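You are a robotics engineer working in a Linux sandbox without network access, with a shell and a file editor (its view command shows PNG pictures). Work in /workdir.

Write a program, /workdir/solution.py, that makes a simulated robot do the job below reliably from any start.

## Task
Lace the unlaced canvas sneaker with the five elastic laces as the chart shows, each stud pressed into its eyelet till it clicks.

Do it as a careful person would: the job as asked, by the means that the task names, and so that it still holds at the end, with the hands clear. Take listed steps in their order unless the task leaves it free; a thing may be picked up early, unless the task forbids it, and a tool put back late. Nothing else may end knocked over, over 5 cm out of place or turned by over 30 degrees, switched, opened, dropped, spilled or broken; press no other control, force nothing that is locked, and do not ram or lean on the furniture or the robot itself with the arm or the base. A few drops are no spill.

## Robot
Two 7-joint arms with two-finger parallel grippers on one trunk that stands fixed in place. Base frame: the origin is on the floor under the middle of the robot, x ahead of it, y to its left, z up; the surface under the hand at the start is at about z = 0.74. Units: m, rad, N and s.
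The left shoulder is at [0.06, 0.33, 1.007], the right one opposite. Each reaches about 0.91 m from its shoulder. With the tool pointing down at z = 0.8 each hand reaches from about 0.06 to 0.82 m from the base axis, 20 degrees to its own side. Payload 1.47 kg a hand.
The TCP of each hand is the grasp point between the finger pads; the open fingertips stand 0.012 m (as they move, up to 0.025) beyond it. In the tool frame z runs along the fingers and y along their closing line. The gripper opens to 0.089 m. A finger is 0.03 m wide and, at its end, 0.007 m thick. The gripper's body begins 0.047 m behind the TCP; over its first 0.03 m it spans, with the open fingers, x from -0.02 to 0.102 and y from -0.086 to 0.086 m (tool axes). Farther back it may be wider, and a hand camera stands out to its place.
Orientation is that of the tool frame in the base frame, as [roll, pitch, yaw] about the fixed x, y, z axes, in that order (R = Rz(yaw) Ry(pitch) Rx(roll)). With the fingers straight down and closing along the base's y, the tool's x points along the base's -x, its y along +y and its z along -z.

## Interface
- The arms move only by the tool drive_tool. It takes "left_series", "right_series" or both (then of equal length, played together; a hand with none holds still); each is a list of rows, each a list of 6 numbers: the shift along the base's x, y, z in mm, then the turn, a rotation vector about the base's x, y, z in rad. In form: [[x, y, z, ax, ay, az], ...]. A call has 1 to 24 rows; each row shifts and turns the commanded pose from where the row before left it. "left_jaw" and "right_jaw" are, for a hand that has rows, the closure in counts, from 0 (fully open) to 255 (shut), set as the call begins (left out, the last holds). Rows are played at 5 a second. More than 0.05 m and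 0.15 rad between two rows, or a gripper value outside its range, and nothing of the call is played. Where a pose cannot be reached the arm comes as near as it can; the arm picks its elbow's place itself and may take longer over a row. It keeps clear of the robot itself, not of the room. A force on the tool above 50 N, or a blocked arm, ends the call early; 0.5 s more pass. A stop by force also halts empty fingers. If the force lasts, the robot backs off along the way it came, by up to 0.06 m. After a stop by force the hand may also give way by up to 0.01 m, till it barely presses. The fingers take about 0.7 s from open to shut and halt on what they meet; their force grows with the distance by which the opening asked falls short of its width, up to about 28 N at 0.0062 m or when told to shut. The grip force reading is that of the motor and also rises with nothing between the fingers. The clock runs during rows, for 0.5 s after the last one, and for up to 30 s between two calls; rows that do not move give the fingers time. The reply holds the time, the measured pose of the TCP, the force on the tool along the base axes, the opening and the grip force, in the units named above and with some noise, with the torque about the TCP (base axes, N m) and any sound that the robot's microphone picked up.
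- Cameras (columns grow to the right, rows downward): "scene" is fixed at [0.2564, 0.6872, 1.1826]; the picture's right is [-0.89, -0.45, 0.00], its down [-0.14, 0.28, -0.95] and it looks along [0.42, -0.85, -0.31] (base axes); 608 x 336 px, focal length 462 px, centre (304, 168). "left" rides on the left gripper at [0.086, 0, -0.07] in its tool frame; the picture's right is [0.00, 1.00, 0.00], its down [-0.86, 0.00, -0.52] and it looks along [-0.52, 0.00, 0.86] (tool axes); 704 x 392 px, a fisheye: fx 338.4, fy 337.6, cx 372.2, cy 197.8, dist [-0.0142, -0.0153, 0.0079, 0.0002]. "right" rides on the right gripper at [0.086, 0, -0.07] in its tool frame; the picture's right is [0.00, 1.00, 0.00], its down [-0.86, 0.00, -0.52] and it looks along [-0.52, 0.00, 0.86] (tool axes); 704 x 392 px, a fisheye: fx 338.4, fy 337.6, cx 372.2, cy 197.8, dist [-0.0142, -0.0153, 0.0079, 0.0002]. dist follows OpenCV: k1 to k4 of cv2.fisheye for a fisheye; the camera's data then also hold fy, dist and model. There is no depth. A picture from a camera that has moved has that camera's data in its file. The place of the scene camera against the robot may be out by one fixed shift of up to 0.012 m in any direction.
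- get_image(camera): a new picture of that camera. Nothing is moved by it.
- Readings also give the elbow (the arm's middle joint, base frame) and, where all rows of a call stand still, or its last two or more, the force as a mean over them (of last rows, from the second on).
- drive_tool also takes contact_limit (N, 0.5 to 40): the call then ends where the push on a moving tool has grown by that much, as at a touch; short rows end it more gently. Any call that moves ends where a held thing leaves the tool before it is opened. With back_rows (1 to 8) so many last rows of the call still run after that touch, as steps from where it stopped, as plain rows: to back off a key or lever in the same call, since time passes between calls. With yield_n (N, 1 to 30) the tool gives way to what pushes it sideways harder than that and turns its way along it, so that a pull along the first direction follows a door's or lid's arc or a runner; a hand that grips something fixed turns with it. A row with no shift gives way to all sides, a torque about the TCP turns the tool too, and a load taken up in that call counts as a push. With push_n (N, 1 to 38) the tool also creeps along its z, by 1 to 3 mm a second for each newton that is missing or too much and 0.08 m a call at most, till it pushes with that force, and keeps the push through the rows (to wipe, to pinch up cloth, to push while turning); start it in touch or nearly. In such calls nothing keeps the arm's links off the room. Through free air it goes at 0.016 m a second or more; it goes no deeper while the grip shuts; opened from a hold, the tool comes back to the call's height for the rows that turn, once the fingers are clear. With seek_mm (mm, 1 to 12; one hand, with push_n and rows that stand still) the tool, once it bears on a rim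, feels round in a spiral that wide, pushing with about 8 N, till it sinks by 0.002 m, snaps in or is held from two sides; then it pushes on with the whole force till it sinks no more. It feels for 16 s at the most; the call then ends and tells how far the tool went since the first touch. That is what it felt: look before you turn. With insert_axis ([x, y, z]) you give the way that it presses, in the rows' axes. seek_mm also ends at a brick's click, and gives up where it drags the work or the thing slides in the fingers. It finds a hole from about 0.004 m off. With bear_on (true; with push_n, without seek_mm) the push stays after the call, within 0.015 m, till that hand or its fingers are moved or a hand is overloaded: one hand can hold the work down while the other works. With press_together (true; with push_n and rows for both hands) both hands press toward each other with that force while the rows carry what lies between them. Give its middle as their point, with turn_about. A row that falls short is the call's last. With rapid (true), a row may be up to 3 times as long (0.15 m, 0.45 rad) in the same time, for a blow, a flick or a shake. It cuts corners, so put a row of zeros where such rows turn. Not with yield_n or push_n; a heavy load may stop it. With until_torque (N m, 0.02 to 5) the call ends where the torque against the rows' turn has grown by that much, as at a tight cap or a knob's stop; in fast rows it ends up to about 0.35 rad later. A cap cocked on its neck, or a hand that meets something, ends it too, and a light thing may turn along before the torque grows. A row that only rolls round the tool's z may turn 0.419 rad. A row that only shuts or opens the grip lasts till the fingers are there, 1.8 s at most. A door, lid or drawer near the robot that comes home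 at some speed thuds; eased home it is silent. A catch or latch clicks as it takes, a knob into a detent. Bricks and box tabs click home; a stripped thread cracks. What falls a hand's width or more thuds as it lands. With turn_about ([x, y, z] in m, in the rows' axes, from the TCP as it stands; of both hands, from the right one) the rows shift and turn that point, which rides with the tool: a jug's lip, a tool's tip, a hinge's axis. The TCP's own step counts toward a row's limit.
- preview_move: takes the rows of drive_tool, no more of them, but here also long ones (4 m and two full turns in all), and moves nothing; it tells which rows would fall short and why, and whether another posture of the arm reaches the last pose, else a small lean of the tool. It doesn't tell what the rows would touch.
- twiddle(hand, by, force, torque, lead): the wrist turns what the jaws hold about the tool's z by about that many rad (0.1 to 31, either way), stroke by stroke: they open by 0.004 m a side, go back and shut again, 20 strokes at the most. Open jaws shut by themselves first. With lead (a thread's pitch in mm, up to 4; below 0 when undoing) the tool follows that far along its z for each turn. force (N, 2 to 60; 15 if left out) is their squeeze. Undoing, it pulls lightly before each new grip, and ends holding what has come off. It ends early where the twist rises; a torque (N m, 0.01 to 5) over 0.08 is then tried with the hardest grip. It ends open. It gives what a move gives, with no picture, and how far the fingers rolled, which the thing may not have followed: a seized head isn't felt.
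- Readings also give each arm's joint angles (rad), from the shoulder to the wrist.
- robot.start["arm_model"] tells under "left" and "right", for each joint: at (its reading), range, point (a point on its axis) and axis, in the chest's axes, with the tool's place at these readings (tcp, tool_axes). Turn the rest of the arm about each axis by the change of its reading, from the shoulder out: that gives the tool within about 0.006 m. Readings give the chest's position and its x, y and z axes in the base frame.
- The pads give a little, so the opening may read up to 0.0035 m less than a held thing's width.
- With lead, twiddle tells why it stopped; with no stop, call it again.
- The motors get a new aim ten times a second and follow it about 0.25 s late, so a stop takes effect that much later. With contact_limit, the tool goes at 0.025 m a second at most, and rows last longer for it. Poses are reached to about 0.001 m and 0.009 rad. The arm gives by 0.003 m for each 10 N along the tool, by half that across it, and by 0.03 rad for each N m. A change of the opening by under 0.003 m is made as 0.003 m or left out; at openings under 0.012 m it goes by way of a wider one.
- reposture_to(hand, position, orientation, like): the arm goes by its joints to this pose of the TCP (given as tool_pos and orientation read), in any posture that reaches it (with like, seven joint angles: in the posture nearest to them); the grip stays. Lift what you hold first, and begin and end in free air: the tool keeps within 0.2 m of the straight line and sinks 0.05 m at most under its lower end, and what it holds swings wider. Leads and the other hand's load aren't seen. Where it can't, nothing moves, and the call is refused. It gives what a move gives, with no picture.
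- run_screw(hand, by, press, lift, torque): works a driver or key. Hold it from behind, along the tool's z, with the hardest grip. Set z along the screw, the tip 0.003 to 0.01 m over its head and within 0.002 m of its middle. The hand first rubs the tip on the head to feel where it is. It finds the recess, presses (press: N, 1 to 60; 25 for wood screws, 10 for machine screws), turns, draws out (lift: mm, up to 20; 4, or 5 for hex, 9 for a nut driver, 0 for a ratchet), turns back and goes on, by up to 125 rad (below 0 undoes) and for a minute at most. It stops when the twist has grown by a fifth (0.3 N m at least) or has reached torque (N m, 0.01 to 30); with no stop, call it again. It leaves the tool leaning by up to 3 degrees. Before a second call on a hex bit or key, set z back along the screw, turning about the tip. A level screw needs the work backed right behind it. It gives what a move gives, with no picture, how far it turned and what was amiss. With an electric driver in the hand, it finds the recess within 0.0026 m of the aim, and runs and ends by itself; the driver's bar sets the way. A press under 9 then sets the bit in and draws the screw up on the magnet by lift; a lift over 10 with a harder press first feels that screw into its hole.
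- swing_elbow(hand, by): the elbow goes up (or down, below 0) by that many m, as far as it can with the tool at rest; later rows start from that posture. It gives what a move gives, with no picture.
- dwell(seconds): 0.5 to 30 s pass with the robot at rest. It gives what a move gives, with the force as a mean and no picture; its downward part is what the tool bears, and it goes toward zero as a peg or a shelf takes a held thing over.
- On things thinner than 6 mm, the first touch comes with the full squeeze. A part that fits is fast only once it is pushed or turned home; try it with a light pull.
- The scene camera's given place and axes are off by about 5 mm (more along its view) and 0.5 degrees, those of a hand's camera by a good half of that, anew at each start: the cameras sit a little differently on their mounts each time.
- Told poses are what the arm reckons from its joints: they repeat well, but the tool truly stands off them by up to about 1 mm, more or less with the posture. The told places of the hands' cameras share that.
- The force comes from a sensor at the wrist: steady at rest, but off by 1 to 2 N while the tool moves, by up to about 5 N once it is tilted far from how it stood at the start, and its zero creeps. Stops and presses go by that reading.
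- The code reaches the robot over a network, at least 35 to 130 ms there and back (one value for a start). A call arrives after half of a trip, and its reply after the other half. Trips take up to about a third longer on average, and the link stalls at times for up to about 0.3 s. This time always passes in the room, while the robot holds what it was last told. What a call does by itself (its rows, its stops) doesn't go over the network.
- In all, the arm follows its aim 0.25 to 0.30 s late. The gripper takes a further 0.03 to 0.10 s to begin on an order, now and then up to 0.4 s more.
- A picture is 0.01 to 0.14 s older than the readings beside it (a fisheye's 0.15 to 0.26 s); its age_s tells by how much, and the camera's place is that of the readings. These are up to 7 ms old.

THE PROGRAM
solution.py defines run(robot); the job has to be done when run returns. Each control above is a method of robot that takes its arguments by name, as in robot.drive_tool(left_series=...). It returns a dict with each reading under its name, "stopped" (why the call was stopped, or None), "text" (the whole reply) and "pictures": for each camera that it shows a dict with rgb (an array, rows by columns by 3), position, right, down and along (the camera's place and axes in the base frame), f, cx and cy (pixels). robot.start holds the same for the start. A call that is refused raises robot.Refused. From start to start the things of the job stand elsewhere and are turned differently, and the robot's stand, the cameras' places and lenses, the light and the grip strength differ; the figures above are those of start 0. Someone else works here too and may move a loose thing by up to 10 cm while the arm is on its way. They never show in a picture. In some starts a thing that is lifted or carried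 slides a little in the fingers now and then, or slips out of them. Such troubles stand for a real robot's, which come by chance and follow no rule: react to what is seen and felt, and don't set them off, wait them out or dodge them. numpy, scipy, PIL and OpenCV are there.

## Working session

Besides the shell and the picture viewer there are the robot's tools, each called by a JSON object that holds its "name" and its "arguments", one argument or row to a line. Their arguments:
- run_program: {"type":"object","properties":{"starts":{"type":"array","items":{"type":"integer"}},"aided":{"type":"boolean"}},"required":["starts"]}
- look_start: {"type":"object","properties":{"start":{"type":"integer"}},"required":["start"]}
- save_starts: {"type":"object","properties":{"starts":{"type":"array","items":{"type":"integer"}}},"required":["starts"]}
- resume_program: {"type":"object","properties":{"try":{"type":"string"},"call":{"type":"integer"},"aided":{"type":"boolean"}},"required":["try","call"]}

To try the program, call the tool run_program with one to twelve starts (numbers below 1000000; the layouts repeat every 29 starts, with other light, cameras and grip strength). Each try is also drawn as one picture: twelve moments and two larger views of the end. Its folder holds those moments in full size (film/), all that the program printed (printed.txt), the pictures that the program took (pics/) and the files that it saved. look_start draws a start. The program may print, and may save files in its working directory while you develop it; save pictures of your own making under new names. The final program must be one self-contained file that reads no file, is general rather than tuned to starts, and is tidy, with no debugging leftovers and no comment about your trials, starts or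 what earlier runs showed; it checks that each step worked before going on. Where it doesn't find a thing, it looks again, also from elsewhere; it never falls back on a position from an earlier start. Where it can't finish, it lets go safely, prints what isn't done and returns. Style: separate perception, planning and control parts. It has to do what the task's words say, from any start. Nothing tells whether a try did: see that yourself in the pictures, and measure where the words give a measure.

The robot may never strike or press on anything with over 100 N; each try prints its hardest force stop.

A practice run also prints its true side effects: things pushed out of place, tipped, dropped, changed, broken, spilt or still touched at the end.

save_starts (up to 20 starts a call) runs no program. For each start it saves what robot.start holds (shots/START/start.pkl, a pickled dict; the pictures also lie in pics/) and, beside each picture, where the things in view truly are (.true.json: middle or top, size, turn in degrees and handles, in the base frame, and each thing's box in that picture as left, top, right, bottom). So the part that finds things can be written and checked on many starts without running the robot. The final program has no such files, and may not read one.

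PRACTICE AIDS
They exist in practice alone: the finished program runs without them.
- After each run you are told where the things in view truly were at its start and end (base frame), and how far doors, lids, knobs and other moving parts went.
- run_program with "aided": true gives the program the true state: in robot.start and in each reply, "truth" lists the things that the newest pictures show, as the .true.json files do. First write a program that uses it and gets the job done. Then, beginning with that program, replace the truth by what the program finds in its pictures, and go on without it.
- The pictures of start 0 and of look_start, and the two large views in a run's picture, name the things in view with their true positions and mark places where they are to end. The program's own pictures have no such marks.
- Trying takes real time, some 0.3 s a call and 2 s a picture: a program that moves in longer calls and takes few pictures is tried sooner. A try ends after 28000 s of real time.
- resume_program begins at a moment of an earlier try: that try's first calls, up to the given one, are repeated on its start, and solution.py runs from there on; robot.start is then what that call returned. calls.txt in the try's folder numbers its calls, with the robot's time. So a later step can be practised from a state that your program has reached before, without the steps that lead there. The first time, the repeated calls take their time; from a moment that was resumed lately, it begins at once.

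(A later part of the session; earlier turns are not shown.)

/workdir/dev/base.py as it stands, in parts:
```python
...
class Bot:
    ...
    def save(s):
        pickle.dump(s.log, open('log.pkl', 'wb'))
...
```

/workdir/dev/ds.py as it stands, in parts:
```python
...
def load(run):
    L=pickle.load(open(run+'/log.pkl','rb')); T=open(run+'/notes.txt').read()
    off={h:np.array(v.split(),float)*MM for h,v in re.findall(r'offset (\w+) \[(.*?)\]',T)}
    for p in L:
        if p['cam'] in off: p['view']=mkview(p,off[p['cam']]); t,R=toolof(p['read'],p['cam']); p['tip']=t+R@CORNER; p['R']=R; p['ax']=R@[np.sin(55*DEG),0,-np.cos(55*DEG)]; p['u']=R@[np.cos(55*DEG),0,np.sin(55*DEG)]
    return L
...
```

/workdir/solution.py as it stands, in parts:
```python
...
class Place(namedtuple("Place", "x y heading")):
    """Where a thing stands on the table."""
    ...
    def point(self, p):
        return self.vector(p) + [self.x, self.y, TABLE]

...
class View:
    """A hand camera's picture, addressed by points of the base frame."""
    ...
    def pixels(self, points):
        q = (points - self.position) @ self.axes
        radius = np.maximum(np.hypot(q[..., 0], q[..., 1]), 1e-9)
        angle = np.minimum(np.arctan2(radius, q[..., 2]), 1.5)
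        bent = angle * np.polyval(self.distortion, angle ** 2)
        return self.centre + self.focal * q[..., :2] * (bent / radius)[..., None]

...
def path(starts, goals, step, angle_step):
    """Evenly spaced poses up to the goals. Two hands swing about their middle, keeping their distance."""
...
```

View /workdir/dev/final_views.png

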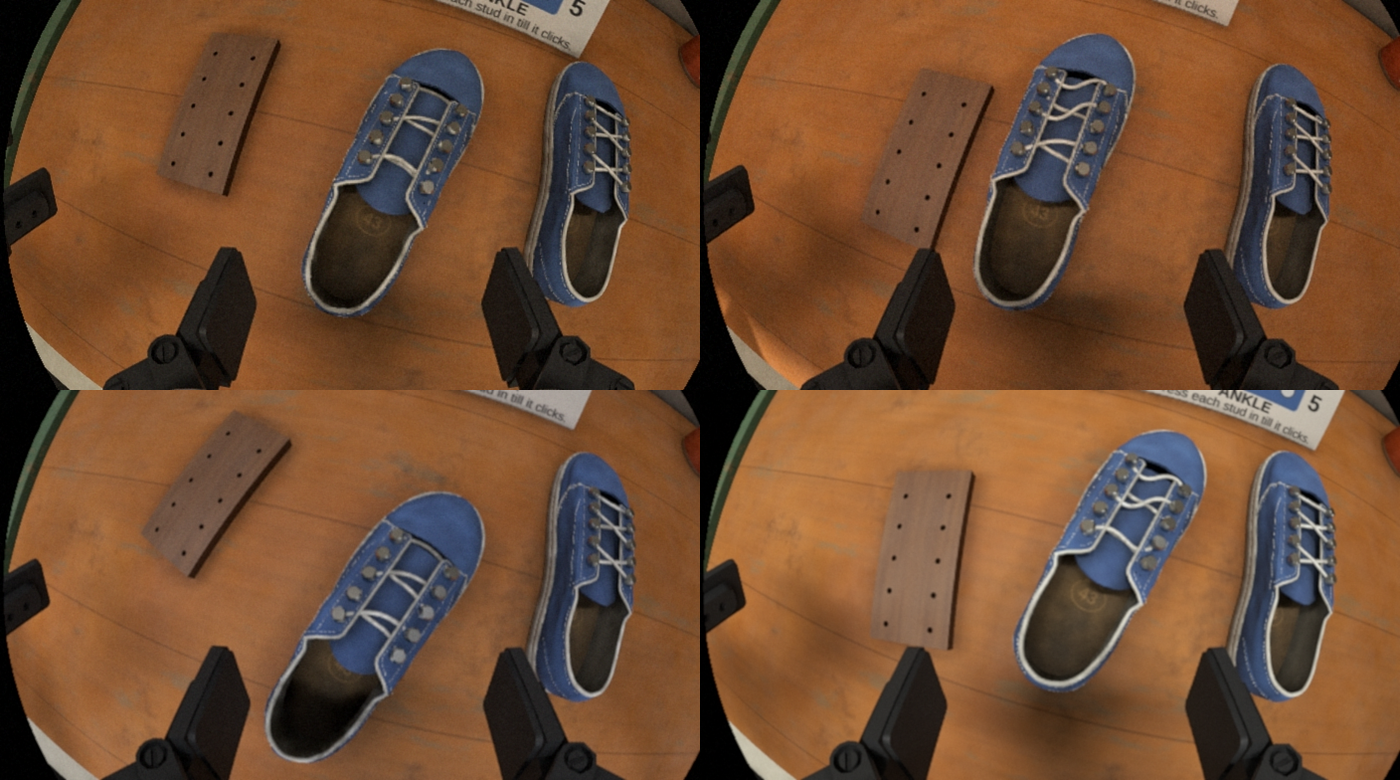

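View /workdir/dev/final_chart.png

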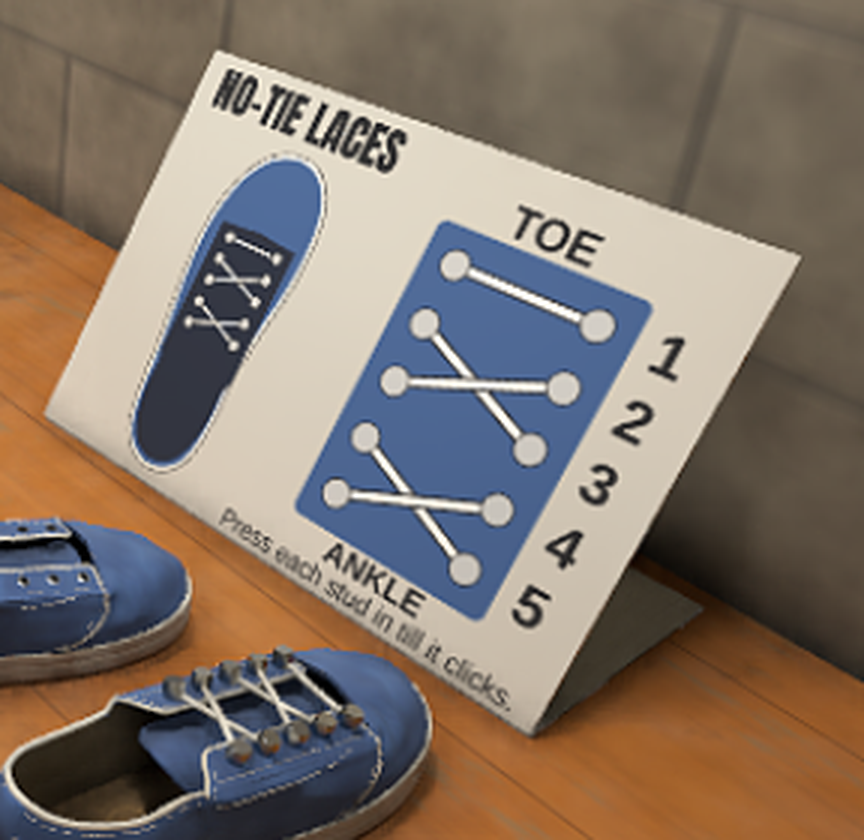

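{"name": "run_program", "arguments": {
  "starts": [146,147,148,149,150,151,152,153,154,155,156,157]
}}

```text
start 146: the program ran to its end; ended at 438 s after 310 calls; force stops 0; side effects: none; picture: runs/029_start146/film.png
truly, at the start (base frame, m): elastic lace middle [0.66, 0.103, 0.758]; lace stud middle [0.654, 0.13, 0.757], turned -98.0 degrees; lace stud middle [0.647, 0.079, 0.757], turned -98.0 degrees; elastic lace middle [0.694, 0.098, 0.758]; lace stud middle [0.688, 0.125, 0.757], turned -98.0 degrees; lace stud middle [0.68, 0.074, 0.757], turned -98.0 degrees; elastic lace middle [0.727, 0.093, 0.758]; lace stud middle [0.721, 0.12, 0.757], turned -98.0 degrees; lace stud middle [0.714, 0.069, 0.757], turned -98.0 degrees; elastic lace middle [0.761, 0.088, 0.758]; lace stud middle [0.755, 0.115, 0.757], turned -98.0 degrees; lace stud middle [0.747, 0.064, 0.757], turned -98.0 degrees; elastic lace middle [0.795, 0.083, 0.758]; lace stud middle [0.781, 0.059, 0.757], turned -98.0 degrees; unlaced canvas sneaker middle [0.662, -0.073, 0.781], turned -83.0 degrees; lace holder middle [0.724, 0.094, 0.748], turned -98.0 degrees
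truly, at the end (base frame, m): elastic lace middle [0.722, -0.068, 0.798]; lace stud middle [0.718, -0.042, 0.8], turned -47.0 degrees; lace stud middle [0.724, -0.093, 0.8], turned -87.0 degrees; elastic lace middle [0.693, -0.072, 0.799]; lace stud middle [0.699, -0.044, 0.803], turned -47.0 degrees; lace stud middle [0.686, -0.097, 0.806], turned -53.0 degrees; elastic lace middle [0.692, -0.071, 0.802]; lace stud middle [0.68, -0.047, 0.806], turned -46.0 degrees; lace stud middle [0.705, -0.095, 0.803], turned -67.0 degrees; elastic lace middle [0.655, -0.076, 0.805]; lace stud middle [0.66, -0.049, 0.809], turned -76.0 degrees; lace stud middle [0.647, -0.102, 0.813], turned -65.0 degrees; elastic lace middle [0.659, -0.073, 0.806]; lace stud middle [0.641, -0.051, 0.812], turned -56.0 degrees; lace stud middle [0.667, -0.1, 0.81], turned -57.0 degrees; unlaced canvas sneaker middle [0.661, -0.073, 0.781], turned -83.0 degrees
All five laces are in, and each stud has clicked.

start 147: the program ran to its end; ended at 426 s after 296 calls; force stops 0; side effects: none; picture: runs/029_start147/film.png
truly, at the start (base frame, m): elastic lace middle [0.634, 0.112, 0.758]; lace stud middle [0.627, 0.138, 0.757], turned -96.0 degrees; lace stud middle [0.621, 0.087, 0.757], turned -96.0 degrees; elastic lace middle [0.668, 0.108, 0.758]; lace stud middle [0.661, 0.135, 0.757], turned -96.0 degrees; lace stud middle [0.655, 0.083, 0.757], turned -96.0 degrees; elastic lace middle [0.702, 0.104, 0.758]; lace stud middle [0.695, 0.131, 0.757], turned -96.0 degrees; lace stud middle [0.689, 0.079, 0.757], turned -96.0 degrees; elastic lace middle [0.735, 0.1, 0.758]; lace stud middle [0.728, 0.127, 0.757], turned -96.0 degrees; lace stud middle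 [0.723, 0.075, 0.757], turned -96.0 degrees; elastic lace middle [0.769, 0.096, 0.758]; lace stud middle [0.762, 0.123, 0.757], turned -96.0 degrees; lace stud middle [0.756, 0.072, 0.757], turned -96.0 degrees; lace holder middle [0.698, 0.104, 0.748], turned -96.0 degrees
truly, at the end (base frame, m): elastic lace middle [0.707, -0.07, 0.798]; lace stud middle [0.697, -0.046, 0.8], turned -72.0 degrees; lace stud middle [0.713, -0.094, 0.8], turned -82.0 degrees; elastic lace middle [0.679, -0.078, 0.799]; lace stud middle [0.679, -0.052, 0.803], turned -34.0 degrees; lace stud middle [0.676, -0.106, 0.806], turned -65.0 degrees; elastic lace middle [0.682, -0.075, 0.8]; lace stud middle [0.66, -0.058, 0.806], turned -34.0 degrees; lace stud middle [0.695, -0.1, 0.803], turned -65.0 degrees; elastic lace middle [0.642, -0.091, 0.805]; lace stud middle [0.642, -0.063, 0.809], turned -33.0 degrees; lace stud middle [0.639, -0.118, 0.812], turned -65.0 degrees; elastic lace middle [0.645, -0.087, 0.806]; lace stud middle [0.623, -0.069, 0.812], turned -41.0 degrees; lace stud middle [0.658, -0.112, 0.809], turned -66.0 degrees; unlaced canvas sneaker middle [0.647, -0.087, 0.781], turned -72.0 degrees
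All five laces are in, and each stud has clicked.

start 148: the program ran to its end; ended at 417 s after 294 calls; force stops 0; side effects: none; picture: runs/029_start148/film.png
truly, at the start (base frame, m): elastic lace middle [0.664, 0.085, 0.758]; lace stud middle [0.643, 0.103, 0.757], turned -60.0 degrees; lace stud middle [0.669, 0.058, 0.757], turned -60.0 degrees; elastic lace middle [0.694, 0.102, 0.758]; lace stud middle [0.672, 0.12, 0.757], turned -60.0 degrees; lace stud middle [0.698, 0.075, 0.757], turned -60.0 degrees; elastic lace middle [0.723, 0.119, 0.758]; lace stud middle [0.702, 0.137, 0.757], turned -60.0 degrees; lace stud middle [0.728, 0.092, 0.757], turned -60.0 degrees; elastic lace middle [0.753, 0.136, 0.758]; lace stud middle [0.731, 0.154, 0.757], turned -60.0 degrees; elastic lace middle [0.782, 0.153, 0.758]; lace stud middle [0.761, 0.17, 0.757], turned -60.0 degrees; lace stud middle [0.787, 0.125, 0.757], turned -60.0 degrees; unlaced canvas sneaker middle [0.702, -0.148, 0.781], turned -96.0 degrees; lace holder middle [0.72, 0.117, 0.748], turned -60.0 degrees
truly, at the end (base frame, m): elastic lace middle [0.768, -0.155, 0.794]; lace stud middle [0.764, -0.128, 0.8], turned -61.0 degrees; lace stud middle [0.759, -0.179, 0.799], turned -81.0 degrees; elastic lace middle [0.734, -0.152, 0.799]; lace stud middle [0.745, -0.127, 0.804], turned -61.0 degrees; lace stud middle [0.721, -0.176, 0.806], turned -71.0 degrees; elastic lace middle [0.739, -0.151, 0.8]; lace stud middle [0.725, -0.125, 0.806], turned -60.0 degrees; lace stud middle [0.74, -0.178, 0.803], turned -71.0 degrees; elastic lace middle [0.695, -0.148, 0.805]; lace stud middle [0.706, -0.123, 0.809], turned -60.0 degrees; lace stud middle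 [0.682, -0.172, 0.812], turned -69.0 degrees; elastic lace middle [0.7, -0.147, 0.806]; lace stud middle [0.687, -0.122, 0.812], turned -61.0 degrees; lace stud middle [0.701, -0.174, 0.809], turned -70.0 degrees; unlaced canvas sneaker middle [0.702, -0.147, 0.781], turned -95.0 degrees
All five laces are in, and each stud has clicked.

start 149: the program ran to its end; ended at 461 s after 321 calls; force stops 0; side effects: none; picture: runs/029_start149/film.png
truly, at the start (base frame, m): elastic lace middle [0.622, 0.122, 0.758]; lace stud middle [0.624, 0.15, 0.757], turned -113.0 degrees; lace stud middle [0.603, 0.102, 0.757], turned -113.0 degrees; elastic lace middle [0.654, 0.109, 0.758]; lace stud middle [0.655, 0.136, 0.757], turned -113.0 degrees; lace stud middle [0.634, 0.089, 0.757], turned -113.0 degrees; elastic lace middle [0.685, 0.095, 0.758]; lace stud middle [0.686, 0.123, 0.757], turned -113.0 degrees; lace stud middle [0.665, 0.075, 0.757], turned -113.0 degrees; elastic lace middle [0.716, 0.081, 0.758]; lace stud middle [0.717, 0.109, 0.757], turned -113.0 degrees; lace stud middle [0.697, 0.062, 0.757], turned -113.0 degrees; elastic lace middle [0.747, 0.068, 0.758]; lace stud middle [0.748, 0.096, 0.757], turned -113.0 degrees; lace stud middle [0.728, 0.048, 0.757], turned -113.0 degrees; unlaced canvas sneaker middle [0.653, -0.092, 0.781], turned -78.0 degrees
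truly, at the end (base frame, m): elastic lace middle [0.712, -0.081, 0.798]; lace stud middle [0.706, -0.055, 0.8], turned -86.0 degrees; lace stud middle [0.717, -0.105, 0.8], turned -116.0 degrees; elastic lace middle [0.684, -0.087, 0.799]; lace stud middle [0.687, -0.06, 0.803], turned -85.0 degrees; lace stud middle [0.679, -0.114, 0.806], turned -107.0 degrees; elastic lace middle [0.685, -0.087, 0.801]; lace stud middle [0.668, -0.064, 0.806], turned -85.0 degrees; lace stud middle [0.698, -0.109, 0.803], turned -102.0 degrees; elastic lace middle [0.646, -0.096, 0.805]; lace stud middle [0.649, -0.068, 0.809], turned -81.0 degrees; lace stud middle [0.641, -0.122, 0.813], turned -85.0 degrees; elastic lace middle [0.65, -0.092, 0.806]; lace stud middle [0.63, -0.072, 0.812], turned -65.0 degrees; lace stud middle [0.66, -0.118, 0.809], turned -67.0 degrees; unlaced canvas sneaker middle [0.652, -0.092, 0.781], turned -78.0 degrees
All five laces are in, and each stud has clicked.

start 150: the program ran to its end; ended at 440 s after 299 calls; force stops 0; side effects: none; picture: runs/029_start150/film.png
truly, at the start (base frame, m): elastic lace middle [0.615, 0.113, 0.758]; lace stud middle [0.607, 0.14, 0.757], turned -93.0 degrees; lace stud middle [0.604, 0.088, 0.757], turned -93.0 degrees; elastic lace middle [0.649, 0.111, 0.758]; lace stud middle [0.641, 0.138, 0.757], turned -93.0 degrees; lace stud middle [0.638, 0.086, 0.757], turned -93.0 degrees; elastic lace middle [0.683, 0.109, 0.758]; lace stud middle [0.675, 0.136, 0.757], turned -93.0 degrees; lace stud middle [0.672, 0.084, 0.757], turned -93.0 degrees; elastic lace middle [0.717, 0.107, 0.758]; lace stud middle [0.706, 0.082, 0.757], turned -93.0 degrees; elastic lace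 middle [0.751, 0.105, 0.758]; lace stud middle [0.74, 0.08, 0.757], turned -93.0 degrees; unlaced canvas sneaker middle [0.637, -0.097, 0.781], turned -112.0 degrees; lace holder middle [0.68, 0.109, 0.748], turned -93.0 degrees; laced canvas sneaker middle [0.74, -0.312, 0.781], turned -94.0 degrees
truly, at the end (base frame, m): elastic lace middle [0.692, -0.123, 0.798]; lace stud middle [0.701, -0.098, 0.8], turned -62.0 degrees; lace stud middle [0.682, -0.145, 0.801], turned -91.0 degrees; elastic lace middle [0.665, -0.112, 0.799]; lace stud middle [0.683, -0.09, 0.803], turned -71.0 degrees; lace stud middle [0.646, -0.13, 0.806], turned -82.0 degrees; elastic lace middle [0.667, -0.112, 0.801]; lace stud middle [0.665, -0.083, 0.806], turned -70.0 degrees; lace stud middle [0.664, -0.138, 0.803], turned -90.0 degrees; elastic lace middle [0.629, -0.097, 0.805]; lace stud middle [0.647, -0.076, 0.809], turned -118.0 degrees; lace stud middle [0.61, -0.116, 0.812], turned -131.0 degrees; elastic lace middle [0.635, -0.097, 0.806]; lace stud middle [0.629, -0.069, 0.812], turned -118.0 degrees; lace stud middle [0.628, -0.123, 0.809], turned -149.0 degrees; unlaced canvas sneaker middle [0.636, -0.097, 0.781], turned -112.0 degrees
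All five laces are in, and each stud has clicked.

start 151: the program ran to its end; ended at 447 s after 314 calls; force stops 0; side effects: none; picture: runs/029_start151/film.png
truly, at the start (base frame, m): elastic lace middle [0.621, 0.087, 0.758]; lace stud middle [0.599, 0.104, 0.757], turned -58.0 degrees; lace stud middle [0.626, 0.06, 0.757], turned -58.0 degrees; elastic lace middle [0.65, 0.105, 0.758]; lace stud middle [0.627, 0.122, 0.757], turned -58.0 degrees; lace stud middle [0.655, 0.078, 0.757], turned -58.0 degrees; elastic lace middle [0.678, 0.123, 0.758]; lace stud middle [0.656, 0.14, 0.757], turned -58.0 degrees; lace stud middle [0.684, 0.096, 0.757], turned -58.0 degrees; elastic lace middle [0.707, 0.141, 0.758]; lace stud middle [0.685, 0.158, 0.757], turned -58.0 degrees; lace stud middle [0.713, 0.114, 0.757], turned -58.0 degrees; elastic lace middle [0.736, 0.16, 0.758]; lace stud middle [0.714, 0.176, 0.757], turned -58.0 degrees; lace stud middle [0.741, 0.132, 0.757], turned -58.0 degrees; unlaced canvas sneaker middle [0.678, -0.114, 0.781], turned -85.0 degrees
truly, at the end (base frame, m): elastic lace middle [0.739, -0.11, 0.798]; lace stud middle [0.735, -0.084, 0.8], turned -38.0 degrees; lace stud middle [0.74, -0.135, 0.799], turned -48.0 degrees; elastic lace middle [0.71, -0.113, 0.799]; lace stud middle [0.716, -0.086, 0.803], turned -48.0 degrees; lace stud middle [0.701, -0.139, 0.806], turned -57.0 degrees; elastic lace middle [0.714, -0.111, 0.8]; lace stud middle [0.696, -0.088, 0.806], turned -47.0 degrees; lace stud middle [0.721, -0.137, 0.804], turned -57.0 degrees; elastic lace middle [0.671, -0.116, 0.805]; lace stud middle [0.677, -0.089, 0.809], turned -47.0 degrees; lace stud middle [0.663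, -0.142, 0.813], turned -58.0 degrees; elastic lace middle [0.672, -0.117, 0.808]; lace stud middle [0.658, -0.091, 0.812], turned -48.0 degrees; lace stud middle [0.682, -0.141, 0.81], turned -57.0 degrees; unlaced canvas sneaker middle [0.677, -0.114, 0.781], turned -85.0 degrees
All five laces are in, and each stud has clicked.

start 152: the program ran to its end; ended at 420 s after 298 calls; force stops 0; side effects: none; picture: runs/029_start152/film.png
truly, at the start (base frame, m): elastic lace middle [0.572, 0.13, 0.758]; lace stud middle [0.578, 0.157, 0.757], turned -124.0 degrees; lace stud middle [0.549, 0.114, 0.757], turned -124.0 degrees; elastic lace middle [0.6, 0.111, 0.758]; lace stud middle [0.607, 0.138, 0.757], turned -124.0 degrees; lace stud middle [0.577, 0.095, 0.757], turned -124.0 degrees; elastic lace middle [0.628, 0.092, 0.758]; lace stud middle [0.635, 0.119, 0.757], turned -124.0 degrees; lace stud middle [0.605, 0.076, 0.757], turned -124.0 degrees; elastic lace middle [0.656, 0.073, 0.758]; lace stud middle [0.663, 0.1, 0.757], turned -124.0 degrees; lace stud middle [0.634, 0.057, 0.757], turned -124.0 degrees; elastic lace middle [0.684, 0.054, 0.758]; lace stud middle [0.691, 0.081, 0.757], turned -124.0 degrees; lace stud middle [0.662, 0.038, 0.757], turned -124.0 degrees; unlaced canvas sneaker middle [0.673, -0.114, 0.781], turned -107.0 degrees
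truly, at the end (base frame, m): elastic lace middle [0.73, -0.134, 0.798]; lace stud middle [0.737, -0.108, 0.8], turned -135.0 degrees; lace stud middle [0.722, -0.157, 0.799], turned -154.0 degrees; elastic lace middle [0.702, -0.125, 0.798]; lace stud middle [0.718, -0.102, 0.803], turned -137.0 degrees; lace stud middle [0.685, -0.146, 0.806], turned -144.0 degrees; elastic lace middle [0.705, -0.126, 0.801]; lace stud middle [0.7, -0.097, 0.806], turned -113.0 degrees; lace stud middle [0.703, -0.151, 0.803], turned -127.0 degrees; elastic lace middle [0.665, -0.113, 0.805]; lace stud middle [0.681, -0.091, 0.809], turned -76.0 degrees; lace stud middle [0.648, -0.134, 0.812], turned -107.0 degrees; elastic lace middle [0.667, -0.114, 0.807]; lace stud middle [0.663, -0.085, 0.812], turned -96.0 degrees; lace stud middle [0.666, -0.14, 0.809], turned -99.0 degrees; lace holder middle [0.625, 0.094, 0.748], turned -124.0 degrees
All five laces are in, and each stud has clicked.

start 153: the program ran to its end; ended at 443 s after 320 calls; force stops 0; side effects: none; picture: runs/029_start153/film.png
truly, at the start (base frame, m): elastic lace middle [0.629, 0.119, 0.758]; lace stud middle [0.618, 0.144, 0.757], turned -87.0 degrees; lace stud middle [0.621, 0.092, 0.757], turned -87.0 degrees; elastic lace middle [0.663, 0.121, 0.758]; lace stud middle [0.652, 0.146, 0.757], turned -87.0 degrees; lace stud middle [0.655, 0.094, 0.757], turned -87.0 degrees; elastic lace middle [0.697, 0.123, 0.758]; lace stud middle [0.686, 0.148, 0.757], turned -87.0 degrees; lace stud middle [0.689, 0.096, 0.757], turned -87.0 degrees; elastic lace middle [0.731, 0.125, 0.758]; lace stud middle [0.72, 0.15, 0.757], turned -87.0 degrees; lace stud middle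 [0.723, 0.098, 0.757], turned -87.0 degrees; lace stud middle [0.754, 0.152, 0.757], turned -87.0 degrees; lace stud middle [0.757, 0.1, 0.757], turned -87.0 degrees; lace holder middle [0.694, 0.123, 0.748], turned -87.0 degrees; unlaced canvas sneaker middle [0.668, -0.056, 0.781], turned -86.0 degrees
truly, at the end (base frame, m): elastic lace middle [0.728, -0.054, 0.798]; lace stud middle [0.725, -0.028, 0.8], turned -48.0 degrees; lace stud middle [0.729, -0.079, 0.8], turned -67.0 degrees; elastic lace middle [0.699, -0.056, 0.799]; lace stud middle [0.706, -0.029, 0.803], turned -48.0 degrees; lace stud middle [0.69, -0.082, 0.806], turned -58.0 degrees; elastic lace middle [0.699, -0.056, 0.802]; lace stud middle [0.687, -0.031, 0.806], turned -49.0 degrees; lace stud middle [0.71, -0.08, 0.803], turned -58.0 degrees; elastic lace middle [0.661, -0.059, 0.805]; lace stud middle [0.668, -0.032, 0.809], turned -48.0 degrees; lace stud middle [0.652, -0.084, 0.812], turned -58.0 degrees; elastic lace middle [0.665, -0.056, 0.806]; lace stud middle [0.648, -0.033, 0.812], turned -47.0 degrees; lace stud middle [0.671, -0.083, 0.809], turned -68.0 degrees; lace holder middle [0.694, 0.123, 0.748], turned -87.0 degrees
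All five laces are in, and each stud has clicked.

start 154: the program ran to its end; ended at 415 s after 292 calls; force stops 0; side effects: none; picture: runs/029_start154/film.png
truly, at the start (base frame, m): elastic lace middle [0.624, 0.104, 0.758]; lace stud middle [0.615, 0.13, 0.757], turned -91.0 degrees; lace stud middle [0.614, 0.078, 0.757], turned -91.0 degrees; elastic lace middle [0.658, 0.103, 0.758]; lace stud middle [0.649, 0.13, 0.757], turned -91.0 degrees; lace stud middle [0.648, 0.078, 0.757], turned -91.0 degrees; elastic lace middle [0.692, 0.103, 0.758]; lace stud middle [0.683, 0.129, 0.757], turned -91.0 degrees; lace stud middle [0.682, 0.077, 0.757], turned -91.0 degrees; elastic lace middle [0.726, 0.103, 0.758]; lace stud middle [0.717, 0.129, 0.757], turned -91.0 degrees; lace stud middle [0.716, 0.077, 0.757], turned -91.0 degrees; elastic lace middle [0.76, 0.102, 0.758]; lace stud middle [0.751, 0.128, 0.757], turned -91.0 degrees; lace stud middle [0.75, 0.076, 0.757], turned -91.0 degrees; lace holder middle [0.689, 0.103, 0.748], turned -91.0 degrees
truly, at the end (base frame, m): elastic lace middle [0.744, -0.102, 0.798]; lace stud middle [0.746, -0.075, 0.8], turned -54.0 degrees; lace stud middle [0.74, -0.126, 0.8], turned -82.0 degrees; elastic lace middle [0.715, -0.099, 0.799]; lace stud middle [0.726, -0.073, 0.803], turned -61.0 degrees; lace stud middle [0.702, -0.122, 0.806], turned -72.0 degrees; elastic lace middle [0.72, -0.097, 0.8]; lace stud middle [0.707, -0.071, 0.807], turned -62.0 degrees; lace stud middle [0.721, -0.124, 0.803], turned -72.0 degrees; elastic lace middle [0.677, -0.094, 0.805]; lace stud middle [0.688, -0.069, 0.809], turned -62.0 degrees; lace stud middle [0.663, -0.118,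 0.812], turned -92.0 degrees; elastic lace middle [0.676, -0.093, 0.808]; lace stud middle [0.669, -0.067, 0.812], turned -61.0 degrees; lace stud middle [0.682, -0.12, 0.809], turned -93.0 degrees; unlaced canvas sneaker middle [0.683, -0.093, 0.781], turned -96.0 degrees
All five laces are in, and each stud has clicked.

start 155: the program ran to its end; ended at 467 s after 313 calls; force stops 0; side effects: none; picture: runs/029_start155/film.png
truly, at the start (base frame, m): elastic lace middle [0.507, 0.06, 0.758]; lace stud middle [0.493, 0.083, 0.757], turned -78.0 degrees; lace stud middle [0.503, 0.032, 0.757], turned -78.0 degrees; elastic lace middle [0.541, 0.067, 0.758]; lace stud middle [0.526, 0.09, 0.757], turned -78.0 degrees; lace stud middle [0.537, 0.039, 0.757], turned -78.0 degrees; elastic lace middle [0.574, 0.074, 0.758]; lace stud middle [0.559, 0.097, 0.757], turned -78.0 degrees; lace stud middle [0.57, 0.046, 0.757], turned -78.0 degrees; elastic lace middle [0.607, 0.081, 0.758]; lace stud middle [0.592, 0.104, 0.757], turned -78.0 degrees; lace stud middle [0.603, 0.053, 0.757], turned -78.0 degrees; elastic lace middle [0.641, 0.088, 0.758]; lace stud middle [0.626, 0.111, 0.757], turned -78.0 degrees; lace stud middle [0.636, 0.06, 0.757], turned -78.0 degrees; unlaced canvas sneaker middle [0.7, -0.146, 0.781], turned -76.0 degrees
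truly, at the end (base frame, m): elastic lace middle [0.76, -0.133, 0.798]; lace stud middle [0.752, -0.107, 0.8], turned -29.0 degrees; lace stud middle [0.764, -0.157, 0.8], turned -46.0 degrees; elastic lace middle [0.732, -0.141, 0.799]; lace stud middle [0.733, -0.112, 0.803], turned -40.0 degrees; lace stud middle [0.727, -0.167, 0.807], turned -60.0 degrees; elastic lace middle [0.731, -0.139, 0.801]; lace stud middle [0.714, -0.117, 0.806], turned -39.0 degrees; lace stud middle [0.746, -0.162, 0.803], turned -45.0 degrees; elastic lace middle [0.693, -0.15, 0.805]; lace stud middle [0.696, -0.122, 0.809], turned -39.0 degrees; lace stud middle [0.69, -0.176, 0.812], turned -49.0 degrees; elastic lace middle [0.697, -0.146, 0.806]; lace stud middle [0.677, -0.127, 0.812], turned -39.0 degrees; lace stud middle [0.708, -0.171, 0.809], turned -59.0 degrees; lace holder middle [0.571, 0.073, 0.748], turned -78.0 degrees
All five laces are in, and each stud has clicked.

start 156: the program ran to its end; ended at 458 s after 313 calls; force stops 0; side effects: none; picture: runs/029_start156/film.png
truly, at the start (base frame, m): elastic lace middle [0.656, 0.125, 0.758]; lace stud middle [0.652, 0.152, 0.757], turned -102.0 degrees; lace stud middle [0.641, 0.102, 0.757], turned -102.0 degrees; elastic lace middle [0.689, 0.118, 0.758]; lace stud middle [0.674, 0.094, 0.757], turned -102.0 degrees; elastic lace middle [0.722, 0.11, 0.758]; lace stud middle [0.718, 0.138, 0.757], turned -102.0 degrees; lace stud middle [0.707, 0.087, 0.757], turned -102.0 degrees; lace stud middle [0.751, 0.131, 0.757], turned -102.0 degrees; lace stud middle [0.74, 0.08, 0.757], turned -102.0 degrees; lace stud middle [0.774, 0.073, 0.757], turned -102.0 degrees
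truly, at the end (base frame, m): elastic lace middle [0.743, -0.131, 0.798]; lace stud middle [0.753, -0.106, 0.8], turned -64.0 degrees; lace stud middle [0.731, -0.152, 0.8], turned -104.0 degrees; elastic lace middle [0.716, -0.118, 0.799]; lace stud middle [0.735, -0.098, 0.803], turned -74.0 degrees; lace stud middle [0.696, -0.135, 0.806], turned -93.0 degrees; elastic lace middle [0.717, -0.117, 0.801]; lace stud middle [0.718, -0.089, 0.806], turned -84.0 degrees; lace stud middle [0.713, -0.144, 0.803], turned -93.0 degrees; elastic lace middle [0.681, -0.101, 0.805]; lace stud middle [0.701, -0.081, 0.809], turned -122.0 degrees; lace stud middle [0.661, -0.118, 0.812], turned -123.0 degrees; elastic lace middle [0.687, -0.101, 0.806]; lace stud middle [0.684, -0.073, 0.813], turned -121.0 degrees; lace stud middle [0.678, -0.127, 0.809], turned -152.0 degrees; unlaced canvas sneaker middle [0.688, -0.102, 0.781], turned -116.0 degrees
All five laces are in, and each stud has clicked.

start 157: the program ran to its end; ended at 409 s after 291 calls; force stops 0; side effects: none; picture: runs/029_start157/film.png
truly, at the start (base frame, m): elastic lace middle [0.567, 0.103, 0.758]; lace stud middle [0.561, 0.13, 0.757], turned -97.0 degrees; lace stud middle [0.555, 0.078, 0.757], turned -97.0 degrees; elastic lace middle [0.601, 0.098, 0.758]; lace stud middle [0.595, 0.125, 0.757], turned -97.0 degrees; lace stud middle [0.588, 0.074, 0.757], turned -97.0 degrees; elastic lace middle [0.635, 0.094, 0.758]; lace stud middle [0.628, 0.121, 0.757], turned -97.0 degrees; lace stud middle [0.622, 0.069, 0.757], turned -97.0 degrees; elastic lace middle [0.669, 0.09, 0.758]; lace stud middle [0.662, 0.117, 0.757], turned -97.0 degrees; lace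 stud middle [0.656, 0.065, 0.757], turned -97.0 degrees; elastic lace middle [0.702, 0.086, 0.758]; lace stud middle [0.696, 0.113, 0.757], turned -97.0 degrees; lace stud middle [0.689, 0.061, 0.757], turned -97.0 degrees; unlaced canvas sneaker middle [0.65, -0.099, 0.781], turned -73.0 degrees
truly, at the end (base frame, m): elastic lace middle [0.714, -0.081, 0.794]; lace stud middle [0.7, -0.058, 0.8], turned -74.0 degrees; lace stud middle [0.714, -0.107, 0.8], turned -86.0 degrees; elastic lace middle [0.68, -0.092, 0.799]; lace stud middle [0.681, -0.064, 0.804], turned -83.0 degrees; lace stud middle [0.678, -0.118, 0.806], turned -85.0 degrees; elastic lace middle [0.682, -0.091, 0.801]; lace stud middle [0.663, -0.069, 0.807], turned -84.0 degrees; lace stud middle [0.696, -0.113, 0.803], turned -85.0 degrees; elastic lace middle [0.644, -0.102, 0.805]; lace stud middle [0.644, -0.075, 0.81], turned -36.0 degrees; lace stud middle [0.641, -0.129, 0.812], turned -67.0 degrees; elastic lace middle [0.645, -0.102, 0.807]; lace stud middle [0.626, -0.081, 0.812], turned -36.0 degrees; lace stud middle [0.659, -0.124, 0.809], turned -67.0 degrees; lace holder middle [0.632, 0.095, 0.748], turned -97.0 degrees
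All five laces are in, and each stud has clicked.
```

```bash
cd /workdir && python - <<'E'
from PIL import Image
import glob, json, numpy as np, sys
sys.path.insert(0,'.')
import solution as S, cv2
shoes={134:(0.688,-0.114,-12),139:(0.690,-0.074,-4),142:(0.631,-0.109,-20),145:(0.707,-0.128,-16),150:(0.636,-0.097,-22),152:(0.673,-0.114,-17)}
tiles=[]
for s,(x,y,h) in shoes.items():
    d=glob.glob(f"runs/02[89]_start{s}")[0]
    row=[]
    for hand in ("left","right"):
        f=sorted(glob.glob(f"{d}/pics/*_{hand}.png"))[-1]
        j=json.load(open(f[:-4]+".json"))
        j["rgb"]=np.array(Image.open(f).convert("RGB"))
        v=S.View(j,j["position"])
        P=S.Place(x,y,h*S.DEG)
        a=np.arange(85,-45,-0.3)*1e-3; b=np.arange(50,-50,-0.3)*1e-3
        B,A=np.meshgrid(b,a)
        pts=np.stack([A,B,0.0638+(0.0207-A)*0.159+0.002],-1)
        uv=v.pixels(P.point(pts)).astype(np.float32)
        row.append(cv2.remap(j["rgb"],uv,None,cv2.INTER_CUBIC))
    tiles.append(np.hstack(row))
im=np.vstack([np.hstack(tiles[i:i+2]) for i in (0,2,4)])
Image.fromarray(np.clip(im*1.5,0,255).astype(np.uint8)).save("dev/final_zoom.png"); print(im.shape)
E
```

```text
(1302, 1336, 3)
```

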